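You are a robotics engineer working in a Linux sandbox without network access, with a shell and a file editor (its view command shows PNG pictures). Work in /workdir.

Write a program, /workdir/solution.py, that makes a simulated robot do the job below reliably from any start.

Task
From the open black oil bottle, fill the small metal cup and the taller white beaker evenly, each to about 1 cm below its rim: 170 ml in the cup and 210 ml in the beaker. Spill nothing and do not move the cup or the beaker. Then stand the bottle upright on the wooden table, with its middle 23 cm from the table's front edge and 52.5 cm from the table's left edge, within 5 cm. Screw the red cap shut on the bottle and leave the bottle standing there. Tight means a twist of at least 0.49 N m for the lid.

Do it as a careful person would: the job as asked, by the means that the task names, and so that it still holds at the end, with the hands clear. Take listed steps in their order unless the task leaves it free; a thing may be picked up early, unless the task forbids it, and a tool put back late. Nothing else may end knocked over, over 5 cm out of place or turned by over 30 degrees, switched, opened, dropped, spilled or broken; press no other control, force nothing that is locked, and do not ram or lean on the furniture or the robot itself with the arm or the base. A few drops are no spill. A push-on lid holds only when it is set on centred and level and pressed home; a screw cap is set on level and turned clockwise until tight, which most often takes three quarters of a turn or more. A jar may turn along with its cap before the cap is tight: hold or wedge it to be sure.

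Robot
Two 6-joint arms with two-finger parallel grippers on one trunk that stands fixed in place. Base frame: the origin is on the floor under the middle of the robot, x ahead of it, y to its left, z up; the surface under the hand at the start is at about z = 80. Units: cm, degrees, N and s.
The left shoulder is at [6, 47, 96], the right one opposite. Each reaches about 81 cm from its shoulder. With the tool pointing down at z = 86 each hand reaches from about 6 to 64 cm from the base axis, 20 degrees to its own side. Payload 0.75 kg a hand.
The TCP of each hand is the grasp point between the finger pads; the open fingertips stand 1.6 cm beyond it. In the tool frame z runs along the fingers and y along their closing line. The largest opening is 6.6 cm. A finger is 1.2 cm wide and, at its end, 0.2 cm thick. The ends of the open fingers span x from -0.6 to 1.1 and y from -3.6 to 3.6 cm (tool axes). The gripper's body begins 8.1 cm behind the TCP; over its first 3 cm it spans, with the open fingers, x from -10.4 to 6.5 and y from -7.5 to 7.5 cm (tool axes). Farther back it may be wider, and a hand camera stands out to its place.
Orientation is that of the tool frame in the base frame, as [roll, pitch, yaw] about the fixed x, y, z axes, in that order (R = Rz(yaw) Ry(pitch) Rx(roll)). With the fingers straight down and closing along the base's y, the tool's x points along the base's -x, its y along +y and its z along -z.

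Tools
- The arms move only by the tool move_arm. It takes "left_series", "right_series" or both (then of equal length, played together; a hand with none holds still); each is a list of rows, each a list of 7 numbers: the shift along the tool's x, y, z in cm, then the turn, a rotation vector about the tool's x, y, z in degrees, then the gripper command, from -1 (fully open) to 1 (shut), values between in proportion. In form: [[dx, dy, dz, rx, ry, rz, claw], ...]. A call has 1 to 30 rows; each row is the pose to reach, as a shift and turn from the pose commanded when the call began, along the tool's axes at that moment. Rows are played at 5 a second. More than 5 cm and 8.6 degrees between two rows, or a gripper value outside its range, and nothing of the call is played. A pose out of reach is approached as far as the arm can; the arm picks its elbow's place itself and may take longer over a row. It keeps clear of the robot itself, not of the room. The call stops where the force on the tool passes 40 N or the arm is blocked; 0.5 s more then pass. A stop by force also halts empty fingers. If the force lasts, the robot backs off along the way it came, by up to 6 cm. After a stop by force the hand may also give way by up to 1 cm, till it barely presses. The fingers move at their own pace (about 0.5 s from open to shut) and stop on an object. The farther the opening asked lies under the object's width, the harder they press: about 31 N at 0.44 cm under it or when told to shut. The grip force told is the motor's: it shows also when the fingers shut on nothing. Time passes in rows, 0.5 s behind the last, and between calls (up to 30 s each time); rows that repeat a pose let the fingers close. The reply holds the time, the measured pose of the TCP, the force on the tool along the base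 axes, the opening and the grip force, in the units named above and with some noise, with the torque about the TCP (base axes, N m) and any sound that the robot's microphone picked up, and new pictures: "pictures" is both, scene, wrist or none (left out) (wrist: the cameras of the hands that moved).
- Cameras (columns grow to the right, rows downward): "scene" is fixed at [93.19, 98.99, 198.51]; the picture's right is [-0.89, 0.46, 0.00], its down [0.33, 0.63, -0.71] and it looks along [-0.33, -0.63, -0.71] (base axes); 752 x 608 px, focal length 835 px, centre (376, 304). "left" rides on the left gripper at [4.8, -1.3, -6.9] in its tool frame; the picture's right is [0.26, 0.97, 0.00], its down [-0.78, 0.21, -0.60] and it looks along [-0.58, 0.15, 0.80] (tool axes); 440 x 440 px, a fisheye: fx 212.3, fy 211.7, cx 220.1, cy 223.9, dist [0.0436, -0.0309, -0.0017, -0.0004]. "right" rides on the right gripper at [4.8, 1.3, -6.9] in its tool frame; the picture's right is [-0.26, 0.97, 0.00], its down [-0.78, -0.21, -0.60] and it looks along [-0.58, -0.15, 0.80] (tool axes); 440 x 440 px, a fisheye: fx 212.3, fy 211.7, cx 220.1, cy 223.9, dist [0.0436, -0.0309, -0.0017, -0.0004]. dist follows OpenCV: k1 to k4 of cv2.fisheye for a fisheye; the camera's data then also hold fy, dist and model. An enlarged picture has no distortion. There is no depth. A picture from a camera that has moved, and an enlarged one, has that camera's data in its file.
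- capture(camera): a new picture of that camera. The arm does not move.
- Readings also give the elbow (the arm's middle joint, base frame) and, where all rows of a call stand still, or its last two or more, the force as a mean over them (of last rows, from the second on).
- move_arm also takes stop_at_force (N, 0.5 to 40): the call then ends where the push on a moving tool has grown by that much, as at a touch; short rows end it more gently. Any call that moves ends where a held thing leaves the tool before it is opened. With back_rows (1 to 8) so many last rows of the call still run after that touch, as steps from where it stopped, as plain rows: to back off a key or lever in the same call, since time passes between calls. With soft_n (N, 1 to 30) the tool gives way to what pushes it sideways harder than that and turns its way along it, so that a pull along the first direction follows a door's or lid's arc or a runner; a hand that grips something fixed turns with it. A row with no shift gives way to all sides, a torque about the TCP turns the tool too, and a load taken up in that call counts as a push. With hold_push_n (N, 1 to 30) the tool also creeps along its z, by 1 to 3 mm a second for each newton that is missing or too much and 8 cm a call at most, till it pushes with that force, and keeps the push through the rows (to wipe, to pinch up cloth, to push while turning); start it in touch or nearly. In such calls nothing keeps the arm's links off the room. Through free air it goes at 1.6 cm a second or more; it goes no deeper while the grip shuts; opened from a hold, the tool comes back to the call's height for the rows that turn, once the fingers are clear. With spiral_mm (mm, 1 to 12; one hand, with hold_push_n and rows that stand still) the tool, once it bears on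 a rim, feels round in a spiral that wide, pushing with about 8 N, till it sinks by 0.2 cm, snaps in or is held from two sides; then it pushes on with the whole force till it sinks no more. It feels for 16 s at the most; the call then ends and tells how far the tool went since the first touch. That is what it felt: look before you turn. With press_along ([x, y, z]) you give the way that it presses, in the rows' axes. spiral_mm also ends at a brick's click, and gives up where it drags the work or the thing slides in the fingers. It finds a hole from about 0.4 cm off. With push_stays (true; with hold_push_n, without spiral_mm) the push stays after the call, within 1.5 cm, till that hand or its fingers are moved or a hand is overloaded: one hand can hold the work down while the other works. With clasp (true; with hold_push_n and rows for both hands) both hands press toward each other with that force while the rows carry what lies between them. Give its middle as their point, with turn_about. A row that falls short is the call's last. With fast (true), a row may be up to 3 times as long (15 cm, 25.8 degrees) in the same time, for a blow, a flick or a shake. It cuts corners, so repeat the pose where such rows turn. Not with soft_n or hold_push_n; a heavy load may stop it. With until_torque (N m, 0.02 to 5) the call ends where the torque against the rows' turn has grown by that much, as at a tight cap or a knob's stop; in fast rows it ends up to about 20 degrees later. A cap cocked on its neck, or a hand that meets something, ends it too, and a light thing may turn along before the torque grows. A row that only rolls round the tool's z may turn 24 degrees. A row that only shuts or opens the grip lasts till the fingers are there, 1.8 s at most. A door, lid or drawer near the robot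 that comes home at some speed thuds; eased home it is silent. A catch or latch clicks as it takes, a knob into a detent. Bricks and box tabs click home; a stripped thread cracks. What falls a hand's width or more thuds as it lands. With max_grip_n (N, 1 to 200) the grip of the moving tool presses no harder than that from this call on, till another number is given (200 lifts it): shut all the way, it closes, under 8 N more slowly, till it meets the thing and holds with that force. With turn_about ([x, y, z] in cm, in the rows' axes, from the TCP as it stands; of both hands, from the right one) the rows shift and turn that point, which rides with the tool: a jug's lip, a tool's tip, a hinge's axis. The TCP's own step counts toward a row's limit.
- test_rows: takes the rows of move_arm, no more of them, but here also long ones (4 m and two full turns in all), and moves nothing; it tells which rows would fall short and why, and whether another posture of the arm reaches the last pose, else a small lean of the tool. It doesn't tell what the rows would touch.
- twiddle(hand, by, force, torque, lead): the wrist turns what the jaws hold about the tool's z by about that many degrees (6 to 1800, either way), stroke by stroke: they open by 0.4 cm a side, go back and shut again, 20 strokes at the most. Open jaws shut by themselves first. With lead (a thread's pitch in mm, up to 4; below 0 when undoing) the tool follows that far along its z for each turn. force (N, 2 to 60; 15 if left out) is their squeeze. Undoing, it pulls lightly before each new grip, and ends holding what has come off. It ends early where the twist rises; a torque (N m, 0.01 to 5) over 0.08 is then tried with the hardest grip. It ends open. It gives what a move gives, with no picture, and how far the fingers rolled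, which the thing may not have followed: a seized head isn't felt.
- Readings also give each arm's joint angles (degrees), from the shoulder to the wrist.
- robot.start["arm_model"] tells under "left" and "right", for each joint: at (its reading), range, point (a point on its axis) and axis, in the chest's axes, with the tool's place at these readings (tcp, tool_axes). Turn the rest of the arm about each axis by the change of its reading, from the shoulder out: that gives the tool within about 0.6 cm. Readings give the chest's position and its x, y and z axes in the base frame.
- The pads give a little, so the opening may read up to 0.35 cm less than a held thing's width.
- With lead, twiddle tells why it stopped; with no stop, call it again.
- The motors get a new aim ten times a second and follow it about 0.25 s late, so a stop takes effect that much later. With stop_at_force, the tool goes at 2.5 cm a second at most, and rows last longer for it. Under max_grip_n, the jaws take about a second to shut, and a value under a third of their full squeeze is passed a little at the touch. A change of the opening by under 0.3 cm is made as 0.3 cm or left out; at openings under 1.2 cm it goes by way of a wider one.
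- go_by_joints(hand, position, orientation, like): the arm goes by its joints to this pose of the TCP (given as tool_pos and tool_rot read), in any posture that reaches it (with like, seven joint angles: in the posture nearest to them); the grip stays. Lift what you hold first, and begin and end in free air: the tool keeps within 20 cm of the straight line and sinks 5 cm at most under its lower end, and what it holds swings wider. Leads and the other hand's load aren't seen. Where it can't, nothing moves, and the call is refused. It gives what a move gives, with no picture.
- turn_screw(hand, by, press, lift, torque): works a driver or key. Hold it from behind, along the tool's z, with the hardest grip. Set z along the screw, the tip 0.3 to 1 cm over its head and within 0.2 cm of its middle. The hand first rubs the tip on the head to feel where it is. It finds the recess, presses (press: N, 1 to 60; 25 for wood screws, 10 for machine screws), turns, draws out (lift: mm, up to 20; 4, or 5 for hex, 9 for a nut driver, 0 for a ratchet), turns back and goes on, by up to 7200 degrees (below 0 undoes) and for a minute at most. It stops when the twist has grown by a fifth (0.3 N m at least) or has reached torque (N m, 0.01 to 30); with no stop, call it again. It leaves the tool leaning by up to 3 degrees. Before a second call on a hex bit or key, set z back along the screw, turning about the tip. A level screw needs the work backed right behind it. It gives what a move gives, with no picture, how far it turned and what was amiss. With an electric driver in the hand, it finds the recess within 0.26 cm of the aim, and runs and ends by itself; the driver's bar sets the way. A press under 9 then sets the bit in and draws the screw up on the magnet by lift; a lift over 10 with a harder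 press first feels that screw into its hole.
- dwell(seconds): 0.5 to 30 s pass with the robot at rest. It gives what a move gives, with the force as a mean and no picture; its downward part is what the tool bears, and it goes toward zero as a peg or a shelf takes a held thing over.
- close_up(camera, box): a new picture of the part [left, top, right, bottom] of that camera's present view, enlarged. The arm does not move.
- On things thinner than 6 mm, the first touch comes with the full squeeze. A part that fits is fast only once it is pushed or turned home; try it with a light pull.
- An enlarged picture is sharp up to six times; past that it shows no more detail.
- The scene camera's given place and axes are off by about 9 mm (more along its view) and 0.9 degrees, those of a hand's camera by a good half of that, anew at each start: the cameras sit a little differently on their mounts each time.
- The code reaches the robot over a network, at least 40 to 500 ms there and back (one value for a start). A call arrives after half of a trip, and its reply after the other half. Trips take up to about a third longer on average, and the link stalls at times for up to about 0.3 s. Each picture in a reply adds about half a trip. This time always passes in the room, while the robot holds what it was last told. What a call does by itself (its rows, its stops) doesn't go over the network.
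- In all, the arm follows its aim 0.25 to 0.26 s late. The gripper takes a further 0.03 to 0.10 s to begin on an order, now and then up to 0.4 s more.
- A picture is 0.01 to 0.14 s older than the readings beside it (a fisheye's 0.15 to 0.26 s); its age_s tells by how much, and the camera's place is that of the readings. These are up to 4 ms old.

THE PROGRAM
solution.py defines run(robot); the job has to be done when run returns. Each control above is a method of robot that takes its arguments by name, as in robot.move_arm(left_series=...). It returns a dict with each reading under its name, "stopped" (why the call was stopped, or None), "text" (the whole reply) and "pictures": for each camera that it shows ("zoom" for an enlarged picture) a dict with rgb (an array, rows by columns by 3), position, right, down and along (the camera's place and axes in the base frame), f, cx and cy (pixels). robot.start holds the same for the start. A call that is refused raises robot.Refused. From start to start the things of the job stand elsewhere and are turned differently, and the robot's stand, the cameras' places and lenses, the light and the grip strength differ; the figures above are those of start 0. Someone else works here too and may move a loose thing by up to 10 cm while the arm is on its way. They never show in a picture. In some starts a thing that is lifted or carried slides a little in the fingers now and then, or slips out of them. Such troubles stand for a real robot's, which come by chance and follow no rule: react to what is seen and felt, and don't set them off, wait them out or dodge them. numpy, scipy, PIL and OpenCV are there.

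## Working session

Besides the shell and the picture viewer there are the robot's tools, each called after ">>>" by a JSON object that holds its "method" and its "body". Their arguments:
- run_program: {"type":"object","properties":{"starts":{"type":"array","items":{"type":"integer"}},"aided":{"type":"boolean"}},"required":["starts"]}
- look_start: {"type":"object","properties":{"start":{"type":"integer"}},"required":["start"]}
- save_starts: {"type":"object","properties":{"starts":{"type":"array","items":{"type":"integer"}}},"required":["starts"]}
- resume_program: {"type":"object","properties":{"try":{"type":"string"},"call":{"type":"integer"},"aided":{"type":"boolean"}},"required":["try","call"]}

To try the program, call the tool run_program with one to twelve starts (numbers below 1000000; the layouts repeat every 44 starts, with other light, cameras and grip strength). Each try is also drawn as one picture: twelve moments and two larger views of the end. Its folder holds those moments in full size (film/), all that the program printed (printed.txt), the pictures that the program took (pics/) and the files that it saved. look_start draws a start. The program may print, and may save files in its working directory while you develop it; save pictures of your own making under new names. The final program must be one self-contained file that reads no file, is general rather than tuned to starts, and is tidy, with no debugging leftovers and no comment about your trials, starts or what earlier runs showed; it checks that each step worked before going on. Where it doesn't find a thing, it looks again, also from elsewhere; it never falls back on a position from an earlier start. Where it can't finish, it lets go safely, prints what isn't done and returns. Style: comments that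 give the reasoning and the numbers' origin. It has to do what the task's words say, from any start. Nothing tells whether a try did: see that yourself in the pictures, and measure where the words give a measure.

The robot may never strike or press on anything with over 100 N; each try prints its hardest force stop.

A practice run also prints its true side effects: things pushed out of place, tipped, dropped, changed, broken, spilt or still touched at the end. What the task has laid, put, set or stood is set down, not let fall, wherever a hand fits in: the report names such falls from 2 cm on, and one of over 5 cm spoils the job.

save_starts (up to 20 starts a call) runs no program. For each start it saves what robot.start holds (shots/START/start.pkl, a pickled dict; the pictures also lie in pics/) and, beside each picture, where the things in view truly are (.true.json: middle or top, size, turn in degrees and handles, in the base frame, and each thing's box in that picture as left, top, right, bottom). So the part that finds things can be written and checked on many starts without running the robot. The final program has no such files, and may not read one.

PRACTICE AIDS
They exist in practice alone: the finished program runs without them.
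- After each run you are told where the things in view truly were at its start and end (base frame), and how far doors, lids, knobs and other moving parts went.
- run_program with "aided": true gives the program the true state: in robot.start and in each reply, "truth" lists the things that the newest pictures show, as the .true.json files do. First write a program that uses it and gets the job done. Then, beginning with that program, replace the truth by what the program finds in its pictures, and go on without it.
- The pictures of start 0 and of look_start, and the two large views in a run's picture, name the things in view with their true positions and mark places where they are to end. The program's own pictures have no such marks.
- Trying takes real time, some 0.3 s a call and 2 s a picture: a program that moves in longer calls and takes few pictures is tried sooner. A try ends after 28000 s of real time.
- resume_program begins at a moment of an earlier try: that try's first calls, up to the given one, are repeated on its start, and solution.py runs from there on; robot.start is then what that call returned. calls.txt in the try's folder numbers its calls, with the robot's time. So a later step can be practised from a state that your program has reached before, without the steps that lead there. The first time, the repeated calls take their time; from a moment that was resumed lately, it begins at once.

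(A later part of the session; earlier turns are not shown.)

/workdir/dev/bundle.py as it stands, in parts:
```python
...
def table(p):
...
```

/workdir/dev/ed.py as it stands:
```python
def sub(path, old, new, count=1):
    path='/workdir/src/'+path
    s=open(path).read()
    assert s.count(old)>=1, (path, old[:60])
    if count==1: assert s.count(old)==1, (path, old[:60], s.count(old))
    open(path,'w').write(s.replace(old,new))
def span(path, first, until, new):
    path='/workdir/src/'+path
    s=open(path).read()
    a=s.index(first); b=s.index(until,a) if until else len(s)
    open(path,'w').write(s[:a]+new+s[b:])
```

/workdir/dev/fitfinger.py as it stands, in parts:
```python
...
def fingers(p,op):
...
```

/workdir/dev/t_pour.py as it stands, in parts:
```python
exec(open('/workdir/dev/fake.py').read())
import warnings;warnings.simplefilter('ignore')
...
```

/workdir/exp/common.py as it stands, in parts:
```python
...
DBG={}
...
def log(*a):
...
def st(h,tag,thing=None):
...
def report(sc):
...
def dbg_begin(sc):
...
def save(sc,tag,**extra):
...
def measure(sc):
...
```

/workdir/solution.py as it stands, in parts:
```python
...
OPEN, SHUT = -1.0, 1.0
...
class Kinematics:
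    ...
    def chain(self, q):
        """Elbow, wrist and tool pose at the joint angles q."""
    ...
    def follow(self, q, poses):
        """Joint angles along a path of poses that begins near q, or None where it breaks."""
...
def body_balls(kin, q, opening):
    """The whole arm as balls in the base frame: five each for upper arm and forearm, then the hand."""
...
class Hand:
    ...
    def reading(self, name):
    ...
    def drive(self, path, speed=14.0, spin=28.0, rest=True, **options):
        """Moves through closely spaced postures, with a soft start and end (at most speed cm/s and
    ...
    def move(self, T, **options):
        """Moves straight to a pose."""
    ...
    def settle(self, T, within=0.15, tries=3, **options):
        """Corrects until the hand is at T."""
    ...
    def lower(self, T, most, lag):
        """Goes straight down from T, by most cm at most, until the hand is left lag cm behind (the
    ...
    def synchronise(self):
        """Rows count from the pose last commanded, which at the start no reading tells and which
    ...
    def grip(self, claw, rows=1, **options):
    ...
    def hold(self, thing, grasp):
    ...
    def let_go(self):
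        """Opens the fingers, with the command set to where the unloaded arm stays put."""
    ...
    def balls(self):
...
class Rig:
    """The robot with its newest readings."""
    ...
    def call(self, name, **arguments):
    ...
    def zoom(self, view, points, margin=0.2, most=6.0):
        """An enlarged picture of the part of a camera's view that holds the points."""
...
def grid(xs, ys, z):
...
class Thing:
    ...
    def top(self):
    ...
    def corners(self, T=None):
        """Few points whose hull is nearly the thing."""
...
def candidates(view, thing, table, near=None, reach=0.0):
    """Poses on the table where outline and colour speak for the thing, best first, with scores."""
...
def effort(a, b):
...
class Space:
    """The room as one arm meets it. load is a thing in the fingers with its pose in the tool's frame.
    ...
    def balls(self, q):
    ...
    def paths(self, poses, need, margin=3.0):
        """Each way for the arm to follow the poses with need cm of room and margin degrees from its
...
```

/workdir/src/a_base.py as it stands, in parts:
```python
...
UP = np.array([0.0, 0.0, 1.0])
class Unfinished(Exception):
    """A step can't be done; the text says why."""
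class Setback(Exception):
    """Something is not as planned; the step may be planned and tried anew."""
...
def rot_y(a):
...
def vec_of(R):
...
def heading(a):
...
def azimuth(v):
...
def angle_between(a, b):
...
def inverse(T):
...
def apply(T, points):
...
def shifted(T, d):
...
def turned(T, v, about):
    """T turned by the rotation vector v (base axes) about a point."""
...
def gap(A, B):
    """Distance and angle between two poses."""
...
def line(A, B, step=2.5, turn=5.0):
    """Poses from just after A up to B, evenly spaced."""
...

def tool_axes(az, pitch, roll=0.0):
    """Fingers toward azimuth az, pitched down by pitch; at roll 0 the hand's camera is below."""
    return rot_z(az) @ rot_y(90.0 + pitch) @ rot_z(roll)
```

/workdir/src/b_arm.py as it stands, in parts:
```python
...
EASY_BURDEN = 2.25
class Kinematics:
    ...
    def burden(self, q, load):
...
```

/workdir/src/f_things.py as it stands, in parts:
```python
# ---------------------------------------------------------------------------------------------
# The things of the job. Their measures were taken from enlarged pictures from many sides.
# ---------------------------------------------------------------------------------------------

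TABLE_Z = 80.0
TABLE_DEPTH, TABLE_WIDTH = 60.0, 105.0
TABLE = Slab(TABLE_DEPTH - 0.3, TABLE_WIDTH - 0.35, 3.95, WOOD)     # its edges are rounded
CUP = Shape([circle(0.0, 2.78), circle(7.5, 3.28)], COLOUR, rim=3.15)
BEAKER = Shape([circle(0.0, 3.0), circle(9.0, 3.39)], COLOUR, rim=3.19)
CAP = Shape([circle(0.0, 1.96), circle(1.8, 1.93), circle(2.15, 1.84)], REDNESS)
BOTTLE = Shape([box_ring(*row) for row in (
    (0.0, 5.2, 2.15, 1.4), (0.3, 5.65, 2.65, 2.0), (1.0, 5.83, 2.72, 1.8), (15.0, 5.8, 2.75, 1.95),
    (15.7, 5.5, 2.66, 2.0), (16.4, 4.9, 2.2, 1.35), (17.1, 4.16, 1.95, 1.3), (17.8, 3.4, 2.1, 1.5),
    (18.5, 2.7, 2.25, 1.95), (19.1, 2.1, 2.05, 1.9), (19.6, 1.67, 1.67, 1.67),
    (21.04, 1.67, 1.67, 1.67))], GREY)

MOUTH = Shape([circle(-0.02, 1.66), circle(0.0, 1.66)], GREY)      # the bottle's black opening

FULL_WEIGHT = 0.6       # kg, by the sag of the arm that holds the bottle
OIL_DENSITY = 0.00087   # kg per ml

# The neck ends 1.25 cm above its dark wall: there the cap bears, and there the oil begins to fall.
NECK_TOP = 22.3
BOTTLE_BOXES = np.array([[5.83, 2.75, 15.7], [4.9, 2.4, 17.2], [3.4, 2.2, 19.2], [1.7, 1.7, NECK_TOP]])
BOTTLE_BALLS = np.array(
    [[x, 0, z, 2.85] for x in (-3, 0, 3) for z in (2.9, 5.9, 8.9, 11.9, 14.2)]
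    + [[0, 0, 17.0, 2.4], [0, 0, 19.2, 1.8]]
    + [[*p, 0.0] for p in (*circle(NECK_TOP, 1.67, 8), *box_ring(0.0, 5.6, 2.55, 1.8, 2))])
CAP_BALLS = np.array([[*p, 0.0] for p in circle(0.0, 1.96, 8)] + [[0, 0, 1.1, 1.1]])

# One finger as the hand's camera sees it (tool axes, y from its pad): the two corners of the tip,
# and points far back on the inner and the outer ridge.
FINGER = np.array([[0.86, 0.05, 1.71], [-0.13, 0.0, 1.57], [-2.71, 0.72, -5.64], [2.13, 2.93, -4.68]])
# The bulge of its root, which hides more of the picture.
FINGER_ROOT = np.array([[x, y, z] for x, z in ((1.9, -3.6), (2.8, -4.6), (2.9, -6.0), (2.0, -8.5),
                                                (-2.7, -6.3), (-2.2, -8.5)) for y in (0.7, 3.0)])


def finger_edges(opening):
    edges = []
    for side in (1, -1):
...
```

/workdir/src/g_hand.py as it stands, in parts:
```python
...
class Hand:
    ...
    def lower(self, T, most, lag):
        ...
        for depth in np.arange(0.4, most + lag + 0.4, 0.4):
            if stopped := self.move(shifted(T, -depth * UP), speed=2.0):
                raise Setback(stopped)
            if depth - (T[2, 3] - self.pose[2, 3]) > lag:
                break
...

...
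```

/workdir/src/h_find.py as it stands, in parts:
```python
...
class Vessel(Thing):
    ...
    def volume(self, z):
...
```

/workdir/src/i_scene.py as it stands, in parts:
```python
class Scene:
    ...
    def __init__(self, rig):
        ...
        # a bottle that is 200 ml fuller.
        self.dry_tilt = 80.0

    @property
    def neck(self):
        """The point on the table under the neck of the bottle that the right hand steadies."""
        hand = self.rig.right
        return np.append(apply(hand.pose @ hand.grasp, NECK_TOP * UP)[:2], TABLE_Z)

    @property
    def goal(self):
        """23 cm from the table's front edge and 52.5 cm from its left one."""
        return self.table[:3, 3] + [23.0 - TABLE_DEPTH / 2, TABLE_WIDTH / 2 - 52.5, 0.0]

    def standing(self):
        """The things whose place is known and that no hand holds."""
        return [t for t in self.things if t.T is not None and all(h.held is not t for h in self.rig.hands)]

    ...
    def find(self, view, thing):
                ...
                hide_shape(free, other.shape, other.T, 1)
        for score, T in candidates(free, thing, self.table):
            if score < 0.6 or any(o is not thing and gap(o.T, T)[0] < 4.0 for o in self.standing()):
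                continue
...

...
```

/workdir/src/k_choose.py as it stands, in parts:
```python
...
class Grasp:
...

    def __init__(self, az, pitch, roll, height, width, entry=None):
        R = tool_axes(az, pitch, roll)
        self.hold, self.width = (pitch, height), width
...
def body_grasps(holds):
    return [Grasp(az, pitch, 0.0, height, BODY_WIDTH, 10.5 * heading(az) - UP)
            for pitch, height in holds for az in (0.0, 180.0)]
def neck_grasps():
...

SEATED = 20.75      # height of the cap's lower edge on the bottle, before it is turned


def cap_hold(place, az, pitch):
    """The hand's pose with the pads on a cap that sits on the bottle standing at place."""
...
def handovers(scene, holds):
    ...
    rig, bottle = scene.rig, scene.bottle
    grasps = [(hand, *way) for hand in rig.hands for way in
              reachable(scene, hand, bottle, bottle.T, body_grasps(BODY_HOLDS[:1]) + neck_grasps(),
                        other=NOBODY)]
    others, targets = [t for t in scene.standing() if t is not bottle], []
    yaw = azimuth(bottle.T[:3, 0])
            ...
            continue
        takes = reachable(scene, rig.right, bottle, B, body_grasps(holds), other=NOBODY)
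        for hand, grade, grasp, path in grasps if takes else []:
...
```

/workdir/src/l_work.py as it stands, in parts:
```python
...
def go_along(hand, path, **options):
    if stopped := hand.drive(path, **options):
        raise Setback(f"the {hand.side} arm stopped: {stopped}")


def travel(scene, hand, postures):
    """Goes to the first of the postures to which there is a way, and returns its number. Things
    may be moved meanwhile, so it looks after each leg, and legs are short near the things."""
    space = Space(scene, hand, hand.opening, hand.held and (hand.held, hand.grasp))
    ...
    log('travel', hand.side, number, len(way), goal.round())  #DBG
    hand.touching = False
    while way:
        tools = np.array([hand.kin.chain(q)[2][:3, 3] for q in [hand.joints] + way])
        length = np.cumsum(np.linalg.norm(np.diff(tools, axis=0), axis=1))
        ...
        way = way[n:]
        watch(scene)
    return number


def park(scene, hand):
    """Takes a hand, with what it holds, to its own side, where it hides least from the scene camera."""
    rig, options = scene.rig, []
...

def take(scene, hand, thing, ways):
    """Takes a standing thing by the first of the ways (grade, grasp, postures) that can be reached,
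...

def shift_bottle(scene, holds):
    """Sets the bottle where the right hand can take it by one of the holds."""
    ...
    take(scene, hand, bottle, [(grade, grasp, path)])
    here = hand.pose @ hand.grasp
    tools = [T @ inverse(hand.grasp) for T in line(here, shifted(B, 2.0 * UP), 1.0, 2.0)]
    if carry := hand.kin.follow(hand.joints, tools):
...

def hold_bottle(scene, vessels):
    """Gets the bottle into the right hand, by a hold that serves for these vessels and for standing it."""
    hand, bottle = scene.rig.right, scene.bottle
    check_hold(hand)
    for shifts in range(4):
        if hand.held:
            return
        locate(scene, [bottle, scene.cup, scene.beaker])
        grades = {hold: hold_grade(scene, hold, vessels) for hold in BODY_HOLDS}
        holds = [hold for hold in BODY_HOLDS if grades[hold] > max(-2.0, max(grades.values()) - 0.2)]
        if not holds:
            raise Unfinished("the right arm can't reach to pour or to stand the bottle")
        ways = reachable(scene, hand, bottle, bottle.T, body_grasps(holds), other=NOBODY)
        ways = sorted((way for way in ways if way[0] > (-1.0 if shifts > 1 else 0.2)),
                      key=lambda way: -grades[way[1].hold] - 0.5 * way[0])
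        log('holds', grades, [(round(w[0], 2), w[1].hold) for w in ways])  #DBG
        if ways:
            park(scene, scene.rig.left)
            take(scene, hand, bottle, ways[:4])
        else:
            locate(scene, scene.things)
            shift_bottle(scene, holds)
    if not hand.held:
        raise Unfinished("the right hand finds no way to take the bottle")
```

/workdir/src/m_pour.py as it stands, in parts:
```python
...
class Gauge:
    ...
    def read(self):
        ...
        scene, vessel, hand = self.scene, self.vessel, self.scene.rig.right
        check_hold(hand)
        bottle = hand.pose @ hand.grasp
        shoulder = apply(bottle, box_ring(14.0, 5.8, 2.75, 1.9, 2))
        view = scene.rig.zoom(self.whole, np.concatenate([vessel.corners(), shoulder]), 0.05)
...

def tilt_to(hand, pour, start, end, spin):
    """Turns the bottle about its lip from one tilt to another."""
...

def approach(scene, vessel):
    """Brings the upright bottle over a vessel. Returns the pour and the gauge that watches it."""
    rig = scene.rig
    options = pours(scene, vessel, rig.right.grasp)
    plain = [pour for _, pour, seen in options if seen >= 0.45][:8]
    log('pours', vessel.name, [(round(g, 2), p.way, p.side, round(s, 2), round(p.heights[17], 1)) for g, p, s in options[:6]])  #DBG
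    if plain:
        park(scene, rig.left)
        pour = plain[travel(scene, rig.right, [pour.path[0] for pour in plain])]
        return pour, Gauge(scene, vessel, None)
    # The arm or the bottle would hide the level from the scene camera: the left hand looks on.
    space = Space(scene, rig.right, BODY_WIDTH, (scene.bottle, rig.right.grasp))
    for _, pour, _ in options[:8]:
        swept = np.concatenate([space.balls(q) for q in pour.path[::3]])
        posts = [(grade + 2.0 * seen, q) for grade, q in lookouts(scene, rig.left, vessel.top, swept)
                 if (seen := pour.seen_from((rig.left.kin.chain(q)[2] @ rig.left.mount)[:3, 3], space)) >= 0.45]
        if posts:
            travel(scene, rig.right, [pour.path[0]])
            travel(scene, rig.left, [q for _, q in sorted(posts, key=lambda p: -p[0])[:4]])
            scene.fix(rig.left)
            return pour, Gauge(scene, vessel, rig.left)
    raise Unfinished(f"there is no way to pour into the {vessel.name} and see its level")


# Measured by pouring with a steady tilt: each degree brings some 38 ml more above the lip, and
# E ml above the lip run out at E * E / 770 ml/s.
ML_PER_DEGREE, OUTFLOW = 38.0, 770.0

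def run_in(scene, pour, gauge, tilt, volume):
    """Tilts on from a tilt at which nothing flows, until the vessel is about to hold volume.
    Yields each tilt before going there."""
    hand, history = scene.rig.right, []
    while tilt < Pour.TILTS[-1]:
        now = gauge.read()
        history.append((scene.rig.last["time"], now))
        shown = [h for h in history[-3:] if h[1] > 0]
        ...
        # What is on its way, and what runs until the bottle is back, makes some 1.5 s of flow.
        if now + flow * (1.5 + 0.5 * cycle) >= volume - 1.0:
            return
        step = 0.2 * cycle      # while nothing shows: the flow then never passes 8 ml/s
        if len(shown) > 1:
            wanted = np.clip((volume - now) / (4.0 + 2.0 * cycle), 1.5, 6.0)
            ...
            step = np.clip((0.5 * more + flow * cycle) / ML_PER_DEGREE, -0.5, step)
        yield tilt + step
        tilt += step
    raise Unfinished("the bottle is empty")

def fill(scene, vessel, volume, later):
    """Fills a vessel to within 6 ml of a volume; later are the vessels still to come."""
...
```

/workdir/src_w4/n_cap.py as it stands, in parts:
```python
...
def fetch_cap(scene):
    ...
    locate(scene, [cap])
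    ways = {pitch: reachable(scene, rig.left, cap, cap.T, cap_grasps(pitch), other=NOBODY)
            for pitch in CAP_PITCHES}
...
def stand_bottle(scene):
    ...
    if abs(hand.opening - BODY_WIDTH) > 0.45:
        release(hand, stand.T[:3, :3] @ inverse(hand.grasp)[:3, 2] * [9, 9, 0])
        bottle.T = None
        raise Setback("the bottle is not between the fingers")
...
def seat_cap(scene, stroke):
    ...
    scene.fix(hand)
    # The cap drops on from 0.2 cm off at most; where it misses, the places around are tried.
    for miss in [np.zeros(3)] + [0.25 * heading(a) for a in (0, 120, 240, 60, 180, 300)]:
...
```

```bash
cd /workdir && python3 - <<'EOF'
import sys; sys.path.insert(0,'/workdir/dev')
from ed import *
sub('l_work.py','''        raise Setback(f"the {hand.side} arm stopped: {stopped}")

''','''        raise Setback(f"the {hand.side} arm stopped: {stopped}")
    check_hold(hand)
    if gap(hand.pose, hand.kin.chain(path[-1])[2])[0] > 4.0:
        raise Setback(f"the {hand.side} arm doesn't get where it should go")

''')
sub('l_work.py','''    hand.touching = False
    while way:''','''    hand.touching = False
    while way:
        hand.synchronise()''')
span('l_work.py','def take(','def shift_bottle','''def lift_height(hand, q):
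    """How high to lift a thing off the table. What the shoulder can't lift is only eased, and slides."""
    return np.interp(hand.kin.burden(q, hand.load) - EASY_BURDEN, [0.0, 0.08], [2.0, 0.5])


def take(scene, hand, thing, ways, lift=True):
    """Takes a standing thing by the first of the ways (grade, grasp, postures) that can be reached,
    and lifts it a little."""
    if hand.claw != OPEN:
        hand.grip(OPEN, 2)
    grasp = ways[travel(scene, hand, [path[-1] for _, _, path in ways])][1]
    T = sight(scene, hand, thing)
    at, entry = T @ grasp.tool, T[:3, :3] @ grasp.entry
    hand.settle(shifted(at, -0.8 * entry))
    watch(scene)
    stopped = hand.move(at, speed=5.0) or hand.settle(at, 0.2)
    st(hand, 'at', thing)  #DBG
    if not stopped:
        hand.grip(SHUT, 4)
    st(hand, 'shut', thing)  #DBG
    if stopped or abs(hand.opening - grasp.width) > 0.45:
        release(hand, entry)
        thing.T = None
        raise Setback(f"the fingers did not close well on the {thing.name}")
    # Closing centres the thing between the pads and squares it to them; the rest stays as it was.
    off = inverse(hand.pose) @ at
    hand.hold(thing, pose(rot_y(vec_of(off[:3, :3])[1]), off[:3, 3] * [1, 0, 1]) @ inverse(grasp.tool))
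    if lift:
        height = lift_height(hand, hand.joints)
        for _ in range(3):
            if hand.move(shifted(at, height * UP), speed=3.0) or hand.pose[2, 3] > at[2, 3] + height - 0.7:
                break
    st(hand, 'lifted', thing)  #DBG
    check_hold(hand)


def check_hold(hand):
    if hand.held and hand.opening < hand.width - 0.6:
        thing = hand.let_go()
        thing.T = None
        raise Setback(f"the {thing.name} slipped out of the fingers")


def check_grasp(scene, hand):
    """Looks how the held thing lies in the fingers now."""
    check_hold(hand)
    T = hand.pose @ hand.grasp
    view = scene.rig.zoom(scene.view(), hand.held.corners(T), 0.15)
    scene.hide_arms(view, apply(T, hand.held.shape.middle), loads=False)
    scene.hide_things(view, hand.held, T)
    scene.track(hand, view)
    log('track', DBG['track'])  #DBG


def release(hand, entry=None):
    """Opens the hand and draws it back, the way it came in or else along its fingers."""
    hand.touching = True
    here = hand.pose
    hand.let_go()
    entry = 9.0 * here[:3, 2] - UP if entry is None else entry
    out = hand.kin.follow(hand.joints, line(here, shifted(here, -entry), 1.0))
    out = out or hand.kin.follow(hand.joints, line(here, shifted(here, 5.0 * UP), 1.0))
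    if out:
        hand.drive(out, speed=5.0)
    hand.touching = False


def set_down(scene, hand, T):
    """Stands the held thing at T, from a little above it, and opens the hand."""
    thing, above = hand.held, shifted(T @ inverse(hand.grasp), 1.2 * UP)
    hand.move(above, speed=5.0)
    hand.settle(above, 0.3)
    check_hold(hand)
    sunk = hand.lower(above, 4.0, 0.9)
    st(hand, f'down {sunk:.2f}', thing)  #DBG
    if sunk > 3.8:
        hand.touching = False
        raise Setback(f"the {thing.name} doesn't meet the table")
    hand.let_go()
    thing.T = T


def put_down(scene, hand, near):
    """Stands what a hand holds on the free spot of the table that is nearest to a point."""
    thing = hand.held
    space = Space(scene, hand, hand.opening, (thing, hand.grasp))
    spots = apply(scene.table, grid(np.arange(-22, 23, 5.5), np.arange(-44, 45, 5.5), 0.0)).reshape(-1, 3)
    for place in sorted([near, *spots], key=lambda p: np.linalg.norm(p - near)):
        options = [(grade - effort(hand.joints, path[0]) / 1000, T, path[0])
                   for T in (pose(rot_z(yaw), place) for yaw in range(0, 360, 20))
                   for path, grade in space.paths([shifted(T, h * UP) @ inverse(hand.grasp) for h in (8, 3)], 2.0)]
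        if options := sorted((o for o in options if o[0] > 0.3), key=lambda o: -o[0])[:4]:
            T = options[travel(scene, hand, [q for _, _, q in options])][1]
            if thing is scene.bottle:
                check_grasp(scene, hand)
            set_down(scene, hand, T)
            release(hand)
            return
    raise Unfinished(f"there is no free spot for the {thing.name}")


''')
span('l_work.py','''    here = hand.pose @ hand.grasp
    tools =''','''    check_hold(hand)
    here = hand.pose @ hand.grasp
    B = pose''','''    for _ in range(6):      # at full reach the joints' friction can pass for a touch and stop the arm
        tools = [shifted(T, (TABLE_Z - T[2, 3]) * UP) @ inverse(hand.grasp)
                 for T in line(hand.pose @ hand.grasp, B, 1.0, 2.0)]
        low = hand.kin.follow(hand.joints, tools) or []
        carry = hand.kin.follow(hand.joints, [shifted(T, lift_height(hand, q) * UP) for T, q in zip(tools, low)])
        if not carry or not hand.drive(carry, speed=6.0, spin=20.0):
            break
    st(hand, 'carried', bottle)  #DBG
    check_grasp(scene, hand)
''')
sub('l_work.py','''    check_grasp(scene, hand)
    check_hold(hand)
''','''    check_grasp(scene, hand)
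''')
span('l_work.py','def hold_bottle(',None,'''def hold_bottle(scene, vessels):
    """Gets the bottle into the right hand, by a hold that serves for these vessels and for standing it."""
    left, hand, bottle = scene.rig.left, scene.rig.right, scene.bottle
    for carrier in scene.rig.hands:
        check_hold(carrier)
        if carrier.held is bottle:
            slid, swung = gap(inverse(carrier.taken), inverse(carrier.grasp))
            if carrier is left or abs(carrier.width - BODY_WIDTH) > 0.45 or slid > 2.5 or swung > 15.0:
                put_down(scene, carrier, bottle.place)
    for shifts in range(4):
        if hand.held:
            return
        locate(scene, [bottle, scene.cup, scene.beaker])
        grades = {hold: hold_grade(scene, hold, vessels) for hold in BODY_HOLDS}
        holds = [hold for hold in BODY_HOLDS if grades[hold] > max(-2.0, max(grades.values()) - 0.2)]
        if not holds:
            raise Unfinished("the right arm can't reach to pour or to stand the bottle")
        ways = reachable(scene, hand, bottle, bottle.T, body_grasps(holds), NOBODY)
        ways = sorted((way for way in ways if way[0] > (-1.0 if shifts > 1 else 0.2)
                       and hand.kin.burden(way[2][0], bottle.weight) < EASY_BURDEN + 0.03),
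                      key=lambda way: -grades[way[1].hold] - 0.5 * way[0])
        log('holds', {k: round(v, 2) for k, v in grades.items()}, [(round(w[0], 2), w[1].hold) for w in ways])  #DBG
        if ways:
            park(scene, left)
            take(scene, hand, bottle, ways[:4])
        else:
            locate(scene, [thing for thing in scene.things if thing is not left.held])
            shift_bottle(scene, holds)
    if not hand.held:
        raise Unfinished("the right hand finds no way to take the bottle")


''')
sub('k_choose.py','''    grasps = [(hand, *way) for hand in rig.hands for way in
              reachable(scene, hand, bottle, bottle.T, body_grasps(BODY_HOLDS[:1]) + neck_grasps(),
                        other=NOBODY)]
''','''    grasps = [(hand, *way) for hand in rig.hands if not hand.held for way in
              reachable(scene, hand, bottle, bottle.T, body_grasps(BODY_HOLDS[:1]) + neck_grasps(), NOBODY)]
''')
sub('k_choose.py','body_grasps(holds), other=NOBODY)','body_grasps(holds), NOBODY)')

# ---- pouring
span('m_pour.py','def approach(','# Measured by pouring','''def approach(scene, vessel):
    """Brings the upright bottle over a vessel. Returns the pour and the gauge that watches it."""
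    rig = scene.rig
    # A pour that the scene camera can watch saves bringing the left hand, and is worth 0.5 more.
    options = sorted(pours(scene, vessel, rig.right.grasp), key=lambda o: -o[0] - 0.5 * (o[2] >= 0.45))
    log('pours', vessel.name, [(round(g, 2), p.way, p.side, round(s, 2), round(p.heights[17], 1), round(p.strain, 2)) for g, p, s in options[:4]])  #DBG
    space = Space(scene, rig.right, BODY_WIDTH, (scene.bottle, rig.right.grasp))
    for grade, pour, seen in options[:10]:
        if seen >= 0.45:
            plain = [p for g, p, s in options if s >= 0.45 and grade - 0.3 < g <= grade][:6]
            park(scene, rig.left)
            return plain[travel(scene, rig.right, [p.path[0] for p in plain])], Gauge(scene, vessel, None)
        swept = np.concatenate([space.balls(q) for q in pour.path[::3]])
        posts = [(ease + 2.0 * shown, q) for ease, q in lookouts(scene, rig.left, vessel.top, swept)
                 if (shown := pour.seen_from((rig.left.kin.chain(q)[2] @ rig.left.mount)[:3, 3], space)) >= 0.45]
        log('posts', [round(p[0], 2) for p in posts])  #DBG
        if posts:
            park(scene, rig.left)
            travel(scene, rig.right, [pour.path[0]])
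            travel(scene, rig.left, [q for _, q in sorted(posts, key=lambda p: -p[0])[:4]])
            scene.fix(rig.left)
            return pour, Gauge(scene, vessel, rig.left)
    raise Unfinished(f"there is no way to pour into the {vessel.name} and see its level")


''')
span('m_pour.py','def tilt_to(','def approach(','''def tilt_of(hand):
    return angle_between((hand.pose @ hand.grasp)[:3, 2], UP)


def tilt_to(hand, pour, end, spin):
    """Turns the bottle about its lip to a tilt. Returns why the arm stopped, or None."""
    start = tilt_of(hand)
    tilts = np.linspace(start, end, 2 + int(abs(end - start) / 2.5))[1:]
    bottles = [pour.bottle(t, np.interp(t, Pour.TILTS, pour.heights)) for t in tilts]
    path = hand.kin.follow(hand.joints, [B @ inverse(hand.grasp) for B in bottles])
    return hand.drive(path or [pour.posture(t) for t in tilts], spin=spin)


''')
sub('m_pour.py','def run_in(scene, pour, gauge, tilt, volume):','def run_in(scene, pour, gauge, volume):')
sub('m_pour.py','''    """Tilts on from a tilt at which nothing flows, until the vessel is about to hold volume.
    Yields each tilt before going there."""
    hand, history = scene.rig.right, []
''','''    """Yields the tilts to go to, from one at which nothing flows, until the vessel is about to hold volume."""
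    hand, history, tilt = scene.rig.right, [], scene.dry_tilt
''')
sub('m_pour.py','''    while tilt < Pour.TILTS[-1]:
        now''','''    while tilt < Pour.TILTS[-1]:
        yield tilt
        now''')
sub('m_pour.py','''>= volume - 1.0:
            return
''','''>= volume - 1.0:
            scene.dry_tilt = max(scene.dry_tilt, tilt - 3.0)
            return
''')
sub('m_pour.py','''        yield tilt + step
''','')
span('m_pour.py','def fill(',None,'''def fill(scene, vessel, later):
    """Fills a vessel to within 6 ml of what it should hold; later are the vessels still to come."""
    hand, bottle = scene.rig.right, scene.bottle
    hold_bottle(scene, [vessel] + later)
    locate(scene, [scene.cup, scene.beaker])
    pour, gauge = approach(scene, vessel)

    def turn(to, spin):
        if stopped := tilt_to(hand, pour, to, spin):
            raise Setback(f"the right arm stopped: {stopped}")

    try:
        # The grasp is checked twice while it is still safe to do so.
        for safe in (scene.dry_tilt - 30.0, scene.dry_tilt - 6.0):
            turn(safe, 18.0)
            gauge.read()
        for _ in range(4):
            for to in run_in(scene, pour, gauge, vessel.wanted):
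                turn(to, 8.0)
            turn(tilt_of(hand) - 7.0, 25.0)
            scene.rig.call("dwell", seconds=2.5)    # the stream ends, the last drops fall
            now = gauge.read()
            log('settled', vessel.name, round(now, 1), DBG['g'])  #DBG
            hand.load = bottle.weight = bottle.weight - OIL_DENSITY * (now - vessel.filled)
            vessel.filled = now
            if now > vessel.wanted - 6.0:
                break
    finally:
        # Whatever has happened, the stream must end while the lip is still over the vessel.
        if hand.held and tilt_of(hand) > scene.dry_tilt - 2.0:
            tilt_to(hand, pour, scene.dry_tilt - 6.0, 25.0)
            scene.rig.call("dwell", seconds=2.5)
        for spin in (20.0, 10.0, 10.0, 10.0):
            if not hand.held or not tilt_to(hand, pour, 0.0, spin):
                break


''')

# ---- cap
sub('n_cap.py','''    watch(scene)
    view = scene.rig.zoom(scene.view(), bottle.corners(hand.pose @ hand.grasp), 0.1)
    scene.hide_arms(view, stand.T[:3, 3], loads=False)
    scene.track(hand, view)
    log('track', DBG['track'])  #DBG
''','''    watch(scene)
    check_grasp(scene, hand)
''')
sub('n_cap.py','''        release(hand, stand.T[:3, :3] @ inverse(hand.grasp)[:3, 2] * [9, 9, 0])
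''','''        release(hand)
''')
sub('n_cap.py','cap_grasps(pitch), other=NOBODY)','cap_grasps(pitch), NOBODY)')
span('n_cap.py','''    # The cap drops on from''',None,'''    # The cap drops on from 0.15 cm off at most. If it misses twice, the places around are tried.
    for miss in [np.zeros(3)] * 2 + [0.2 * heading(a) for a in (0, 120, 240, 60, 180, 300)]:
        check_hold(hand)
        for _ in range(3):
            rim = level_cap(sight_mouth(scene) + miss + (NECK_TOP - BOTTLE.height) * UP)
            over, close = shifted(rim, 1.3 * UP), shifted(rim, 0.35 * UP)
            d, a = gap(hand.pose, over)
            hand.settle(over, 0.1)
            if d < 1.0 and a < 3.0:
                break
        for height in (0.95, 0.65):     # short steps in free air teach the joints' friction on the way down
            hand.move(shifted(rim, height * UP), speed=2.0)
        hand.settle(close, 0.06, 5)
        st(hand, f'close {(hand.pose - close)[:3, 3].round(2)}', scene.cap)  #DBG
        sunk = hand.lower(close, 2.4, 0.6)
        st(hand, f'sunk {sunk:.2f} {(hand.pose - close)[:2, 3].round(2)}', scene.cap)  #DBG
        if sunk > 0.35 + 0.65 * (NECK_TOP - SEATED):
            return
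        hand.move(over, speed=3.0)
        hand.touching = False
    raise Setback("the cap doesn't go onto the neck")


def screw_cap(scene, stroke, fresh):
    """Turns the cap clockwise, stroke by stroke, until it is tight; fresh if it was only just set on.
    The twist is felt by the arm that holds the bottle, as that one stands still. The fingers slip at
    0.7 to 0.85 N m, well over the 0.49 asked, so a twist that lasts for 55 degrees means tight."""
    hand, holder = scene.rig.left, scene.rig.right
    span, total, strained = 7.5 * (len(stroke) - 1), 0.0, 0.0
    axis, start = (hand.pose @ hand.grasp)[:3, 3], hand.pose

    def turn(a, b, down, spin):
        angles = np.linspace(a, b, 2 + int(abs(b - a) / 2.5))[1:]
        poses = [shifted(turned(start, -angle * UP, axis), -down * UP) for angle in angles]
        path = hand.kin.follow(hand.joints, poses)
        if path is None or hand.drive(path, spin=spin):
            raise Setback("the left arm can't follow the cap round")

    while total < 900.0:
        free = holder.reading("torque")[2]
        steps = np.linspace(0.0, span, 1 + math.ceil(span / 15.0))
        for a, b in zip(steps, steps[1:]):
            turn(a, b, 0.7, 20.0)
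            total += b - a
            twist = free - holder.reading("torque")[2]
            strained = max(0.0, strained + (b - a) * (1 if twist > 0.35 else -1 if a else 0))
            DBG.setdefault('tw', []).append(f'{total:.0f}:{twist:.2f}/{hand.reading("torque")[2]}')  #DBG
            if twist > 0.9 or strained >= 55.0:
                st(hand, ' '.join(DBG.pop('tw')), scene.cap)  #DBG
                if fresh and total <= span + 0.1:   # the thread takes three quarters of a turn
                    turn(b, 0.0, 0.0, 20.0)
                    turn(0.0, 0.0, -3.0, 20.0)
                    hand.touching = False
                    raise Setback("the cap sits cocked on the neck")
                return
        st(hand, ' '.join(DBG.pop('tw')), scene.cap)  #DBG
        hand.grip(-0.8, 2)
        turn(span, 0.0, 0.1, 35.0)
        hand.settle(start, 0.15)
        hand.grip(SHUT, 3)
        if abs(hand.opening - CAP_WIDTH) > 0.45:
            raise Setback("the cap is not between the fingers")
        start[2, 3] = min(start[2, 3], max(hand.pose[2, 3], start[2, 3] - 0.1))
    raise Setback("the cap turns without getting tight")


def close_bottle(scene):
    """Screws the cap on, whether it lies on the table, is in the hand or sits loose on the neck."""
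    hand, cap, right = scene.rig.left, scene.cap, scene.rig.right
    holder = body_balls(right.kin, right.joints, BODY_WIDTH)
    check_hold(hand)
    if not hand.held:
        locate(scene, [cap])
    if fresh := hand.held or not scene.capped:
        fetch_cap(scene)
    strokes = {pitch: best_stroke(scene, scene.neck, pitch, holder)
               for pitch in ([cap_pitch(hand)] if fresh else CAP_PITCHES)}
    pitch, stroke = max(strokes.items(), key=lambda item: len(item[1]))
    log('stroke', len(stroke), pitch)  #DBG
    if len(stroke) < 4:
        raise Unfinished("the left hand has no room to turn the cap")
    try:
        if fresh:
            seat_cap(scene, stroke)
        else:
            grasp = Grasp(azimuth(hand.kin.chain(stroke[0])[2][:3, 2]), pitch, CAP_HOLD, CAP_WIDTH)
            take(scene, hand, cap, reachable(scene, hand, cap, cap.T, [grasp], holder), lift=False)
            hand.touching = True
        screw_cap(scene, stroke, fresh)
    finally:
        if hand.touching:
            cap.T = pose(None, scene.neck + SEATED * UP)
            release(hand, 3.0 * hand.pose[:3, 2] - 3.0 * UP)


''')
sub('k_choose.py','''    def __init__(self, az, pitch, roll, height, width, entry=None):
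        R = tool_axes(az, pitch, roll)''','''    def __init__(self, az, pitch, height, width, entry=None):
        R = tool_axes(az, pitch)''')
sub('k_choose.py','Grasp(az, pitch, 0.0, ','Grasp(az, pitch, ',0)
sub('a_base.py','''def tool_axes(az, pitch, roll=0.0):
    """Fingers toward azimuth az, pitched down by pitch; at roll 0 the hand's camera is below."""
    return rot_z(az) @ rot_y(90.0 + pitch) @ rot_z(roll)''','''def tool_axes(az, pitch):
    """Fingers toward azimuth az and pitched down by pitch, with the hand's camera below them."""
    return rot_z(az) @ rot_y(90.0 + pitch)''')
sub('k_choose.py','''SEATED = 20.75      # height of the cap's lower edge on the bottle, before it is turned


''','')
sub('f_things.py','''NECK_TOP = 22.3
''','''NECK_TOP = 22.3
SEATED = 20.75          # height of the cap's lower edge on the bottle, before it is turned
''')
span('i_scene.py','''    @property
    def neck''','''    @property
    def goal''','''    @property
    def neck(self):
        """The point on the table under the neck of the standing bottle, or None if it doesn't stand."""
        hand = self.rig.right
        if hand.held and hand.touching:     # the right hand steadies it
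            return np.append(apply(hand.pose @ hand.grasp, NECK_TOP * UP)[:2], TABLE_Z)
        return self.bottle.place if self.bottle in self.standing() else None

    @property
    def capped(self):
        return self.cap in self.standing() and self.cap.place[2] > TABLE_Z + 10.0

''')
sub('i_scene.py','''        for score, T in candidates(free, thing, self.table):
''','''        places = candidates(free, thing, self.table)
        if thing is self.cap and self.neck is not None and self.rig.left.has_capped:
            places.insert(0, (1.0, pose(None, self.neck + SEATED * UP)))
        for score, T in places:
''')
sub('i_scene.py','self.rig.left.has_capped','self.cap_tried')
sub('i_scene.py','''        self.dry_tilt = 80.0''','''        self.dry_tilt = 80.0
        self.cap_tried = False          # whether the cap may be on the bottle''')
sub('n_cap.py','''            cap.T = pose(None, scene.neck + SEATED * UP)
''','''            cap.T, scene.cap_tried = pose(None, scene.neck + SEATED * UP), True
''')
open('/workdir/src/z_run.py','w').write('''# ---------------------------------------------------------------------------------------------
# The job
# ---------------------------------------------------------------------------------------------

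def free_hand(scene, hand):
    """Sets down or lets go of what a hand holds, and takes the hand out of the way."""
    check_hold(hand)
    if hand.held and not hand.touching:
        put_down(scene, hand, scene.goal if hand.held is scene.bottle else hand.held.place)
    elif hand.touching or hand.claw != OPEN:
        release(hand)
    park(scene, hand)


def faults(scene):
    """What the last readings of the levels and a last look at the table show to be amiss."""
    scene.update()
    found = [f"the {vessel.name} holds about {vessel.filled:.0f} ml instead of {vessel.wanted:.0f}"
             for vessel in (scene.cup, scene.beaker) if abs(vessel.filled - vessel.wanted) > 15.0]
    if scene.bottle not in scene.standing() or np.linalg.norm(scene.bottle.place - scene.goal) > 5.0:
        found.append("the bottle is not seen standing at its place")
    if not scene.capped:
        found.append("the cap is not seen on the bottle")
    return found


def run(robot):
    scene, undone = Scene(Rig(robot)), []
    dbg_begin(scene)  #DBG
    try:
        survey(scene)
        report(scene)  #DBG
        attempt(locate, scene, [scene.cup, scene.beaker])
        first, second = pouring_order(scene)
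        attempt(fill, scene, first, [second])
        save(scene, 'first')  #DBG
        attempt(fill, scene, second, [])
        save(scene, 'second')  #DBG
        attempt(stand_bottle, scene)
        save(scene, 'stood')  #DBG
        attempt(close_bottle, scene)
    except (Unfinished, robot.Refused) as why:
        undone.append(f"{why}; the job ended there")
        log('UNFINISHED', why)  #DBG
    if scene.table is not None:
        for hand in (scene.rig.left, scene.rig.right):      # the right one steadies the bottle to the last
            try:
                attempt(free_hand, scene, hand)
            except (Unfinished, robot.Refused) as why:
                undone.append(f"the {hand.side} hand is not clear: {why}")
        undone += faults(scene)
        measure(scene)  #DBG
    for fault in undone:
        print(f"Not done: {fault}.")
    if not undone:
        print("Cup and beaker are filled, and the bottle stands at its place with the cap tight.")
    log('END', undone)  #DBG
''')
EOF
grep -n "def " src/l_work.py | head -40; ./build.sh exp/common.py src/z_run.py; python3 -m pyflakes solution.py 2>&1 | head
```

```text
5:def attempt(step, *arguments, tries=6):
16:def watch(scene, view=None):
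21:def go_along(hand, path, **options):
29:def travel(scene, hand, postures):
52:def park(scene, hand):
72:def lookouts(scene, hand, target, other=None):
83:def look_at(scene, hand, target):
91:def locate(scene, needed):
94:    def lost():
113:def survey(scene):
131:def sight(scene, hand, thing):
147:def lift_height(hand, q):
152:def take(scene, hand, thing, ways, lift=True):
183:def check_hold(hand):
190:def check_grasp(scene, hand):
201:def release(hand, entry=None):
214:def set_down(scene, hand, T):
229:def put_down(scene, hand, near):
248:def shift_bottle(scene, holds):
276:def hold_bottle(scene, vessels):
2520 solution.py
python3.13: No module named pyflakes
```

```bash
cd /workdir && python3 - <<'EOF'
import sys; sys.path.insert(0,'/workdir/dev')
from ed import *
sub('g_hand.py','''            if stopped := self.move(shifted(T, -depth * UP), speed=2.0):
                raise Setback(stopped)
''','''            self.move(shifted(T, -depth * UP), speed=2.0)
''')
EOF
cat > dev/lint.py <<'EOF'
import ast,sys,builtins,symtable,re
f=sys.argv[1] if len(sys.argv)>1 else '/workdir/solution.py'
src=open(f).read(); top=symtable.symtable(src,f,'exec')
glob={s.get_name() for s in top.get_symbols() if s.is_assigned() or s.is_imported() or s.is_namespace()}
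used=set()
def walk(t):
    for s in t.get_symbols():
        if s.is_referenced() and (s.is_global() or t is top):
            used.add(s.get_name())
            if s.get_name() not in glob and not hasattr(builtins,s.get_name()): print('undefined',s.get_name(),'in',t.get_name())
        if t is not top and t.get_type()=='function' and s.is_local() and not s.is_referenced() and s.get_name() not in('_','self') and not any(s.get_name() in c.get_identifiers() for c in t.get_children()): print('unused local',s.get_name(),'in',t.get_name())
    for c in t.get_children(): walk(c)
walk(top)
print('unused globals',sorted(glob-used-{'run'}))
tree=ast.parse(src)
attrs={n.attr for n in ast.walk(tree) if isinstance(n,ast.Attribute) and isinstance(n.ctx,ast.Load)}
print('unused methods',[m.name for c in tree.body if isinstance(c,ast.ClassDef) for m in c.body if isinstance(m,ast.FunctionDef) and m.name not in attrs and not m.name.startswith('__')])
print('unread attrs',sorted({n.attr for n in ast.walk(tree) if isinstance(n,ast.Attribute) and isinstance(n.ctx,ast.Store)}-attrs))
# argument counts of plain calls
defs={n.name:n for n in tree.body if isinstance(n,ast.FunctionDef)}
for c in tree.body:
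    if isinstance(c,ast.ClassDef):
        for m in c.body:
            if isinstance(m,ast.FunctionDef) and m.name=='__init__': defs[c.name]=m
for n in ast.walk(tree):
    if isinstance(n,ast.Call) and isinstance(n.func,ast.Name) and n.func.id in defs and not any(isinstance(a,ast.Starred) for a in n.args):
        a=defs[n.func.id].args; names=[x.arg for x in a.args if x.arg!='self']; need=len(names)-len(a.defaults)
        kw=[k.arg for k in n.keywords]
        if (len(n.args)>len(names) and not a.vararg) or any(x not in kw for x in names[len(n.args):need]) or (not a.kwarg and any(k not in names+[x.arg for x in a.kwonlyargs] for k in kw)): print('bad call',n.func.id,'line',n.lineno)
EOF
./build.sh exp/common.py src/z_run.py; python3 dev/lint.py
```

```text
2519 solution.py
unused local q1 in solve
unused local pitch in solve
unused local r1 in solve
unused local r2 in solve
unused local s in solve
unused local .0 in genexpr
unused local eye in visible
unused local c in __init__
unused local .0 in genexpr
unused local .0 in genexpr
unused local disc in edge_maps
unused local .0 in genexpr
unused local times in drive
undefined self in top
unused local .0 in genexpr
unused local .0 in genexpr
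unused local .0 in genexpr
unused local balls in nearest_thing
unused local tool in free
unused local pitch in cap_grasps
unused local tilt in posture
unused local far in seen_from
unused local .0 in genexpr
unused local .0 in genexpr
unused local .0 in genexpr
unused local .0 in genexpr
unused local others in handovers
unused local T in handovers
unused local rig in park
unused local .0 in genexpr
unused local .0 in genexpr
unused local .0 in genexpr
unused local scene in set_down
unused local space in put_down
unused local .0 in genexpr
unused local .0 in genexpr
unused local vessels in hold_bottle
unused local .0 in genexpr
unused local pour in tilt_to
unused local space in approach
unused local grade in approach
unused local shown in approach
unused local .0 in genexpr
unused local down in turn
unused local .0 in genexpr
unused local sc in _counted
unused local t in save
undefined CHECKPOINT in restore
unused local s in __getattr__
unused globals ['restore', 'time']
unused methods ['on_plane']
unread attrs ['half', 'known', 'size']
```

>>> {"method": "run_program", "body": {"starts": [2,4], "aided": true}}

```text
start 2: the program ran to its end; ended at 417 s after 292 calls; force stops 1, the hardest at 40 N; side effects: oil bottle/cap is still touched; picture: runs/032_start2/film.png
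truly, at the start (base frame, cm): motor oil bottle middle [63.1, 8.9, 91.1], turned -137.0 degrees; oil cup middle [69.6, -9.7, 83.8], turned 37.0 degrees; coolant beaker middle [44.0, -18.1, 84.5], turned 173.0 degrees; long wooden table top [50.0, -2.5, 80.0], turned 90.0 degrees; lid middle [44.9, 8.0, 81.1], turned 90.0 degrees
truly, at the end (base frame, cm): motor oil bottle middle [40.0, 0.4, 91.3], turned -151.0 degrees; oil cup middle [70.6, -9.6, 83.8], turned 43.0 degrees; coolant beaker middle [44.0, -18.1, 84.5], turned 173.0 degrees; long wooden table top [50.0, -2.5, 80.0], turned 90.0 degrees; lid middle [40.1, 0.2, 102.0], turned 113.0 degrees
cup depth 0.83 V 171 (match 0.99 seen 1.00) beaker depth 1.37 V 206 (match 0.99 seen 1.00)
Not done: row 1 steps farther than a row can; nothing moved; the job ended there.
Not done: the left hand is not clear: row 1 steps farther than a row can; nothing moved.
Not done: the right hand is not clear: row 1 steps farther than a row can; nothing moved.

start 4: the program crashed; ended at 147 s after 82 calls; force stops 0; side effects: oil bottle tipped; oil bottle is still touched; picture: runs/032_start4/film.png
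truly, at the start (base frame, cm): motor oil bottle middle [62.1, 8.9, 91.1], turned -47.0 degrees; oil cup middle [71.6, -10.3, 83.8], turned 156.0 degrees; coolant beaker middle [53.5, -12.3, 84.5], turned -36.0 degrees; long wooden table top [50.0, 2.5, 80.0], turned 90.0 degrees; lid middle [41.2, 13.0, 81.1], turned 90.0 degrees
truly, at the end (base frame, cm): motor oil bottle middle [50.7, -22.0, 93.9], turned -16.0 degrees; oil cup middle [71.6, -10.3, 83.8], turned 156.0 degrees; coolant beaker middle [53.5, -12.3, 84.5], turned -36.0 degrees; long wooden table top [50.0, 2.5, 80.0], turned 90.0 degrees; lid middle [41.2, 13.0, 81.1], turned 90.0 degrees
Traceback (most recent call last):
  File "solution.py", line 2171, in fill
    gauge.read()
    ~~~~~~~~~~^^
  File "solution.py", line 2075, in read
    raise Setback(f"the {vessel.name} is not to be seen under the bottle")
<run_path>.Setback: the beaker is not to be seen under the bottle

During handling of the above exception, another exception occurred:

Traceback (most recent call last):
  File "solution.py", line 2497, in run
    attempt(fill, scene, first, [second])
    ~~~~~~~^^^^^^^^^^^^^^^^^^^^^^^^^^^^^^
  File "solution.py", line 1712, in attempt
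    return step(*arguments)
  File "solution.py", line 2189, in fill
    if not hand.held or not tilt_to(hand, pour, 0.0, spin):
                            ~~~~~~~^^^^^^^^^^^^^^^^^^^^^^^
  File "solution.py", line 2097, in tilt_to
    bottles = [pour.bottle(t, np.interp(t, Pour.TILTS, pour.heights)) for t in tilts]
               ~~~~~~~~~~~^^^^^^^^^^^^^^^^^^^^^^^^^^^^^^^^^^^^^^^^^^^
  File "solution.py", line 1510, in bottle
    lip = self.vessel.top + height * UP - self.SHORT * heading(self.way)
          ^^^^^^^^^^^^^^^
  File "solution.py", line 1023, in top
    return apply(self.T, [0.0, 0.0, self.shape.height])
  File "solution.py", line 80, in apply
    return np.asarray(points, float) @ T[:3, :3].T + T[:3, 3]
                                       ~^^^^^^^^
TypeError: 'NoneType' object is not subscriptable
```

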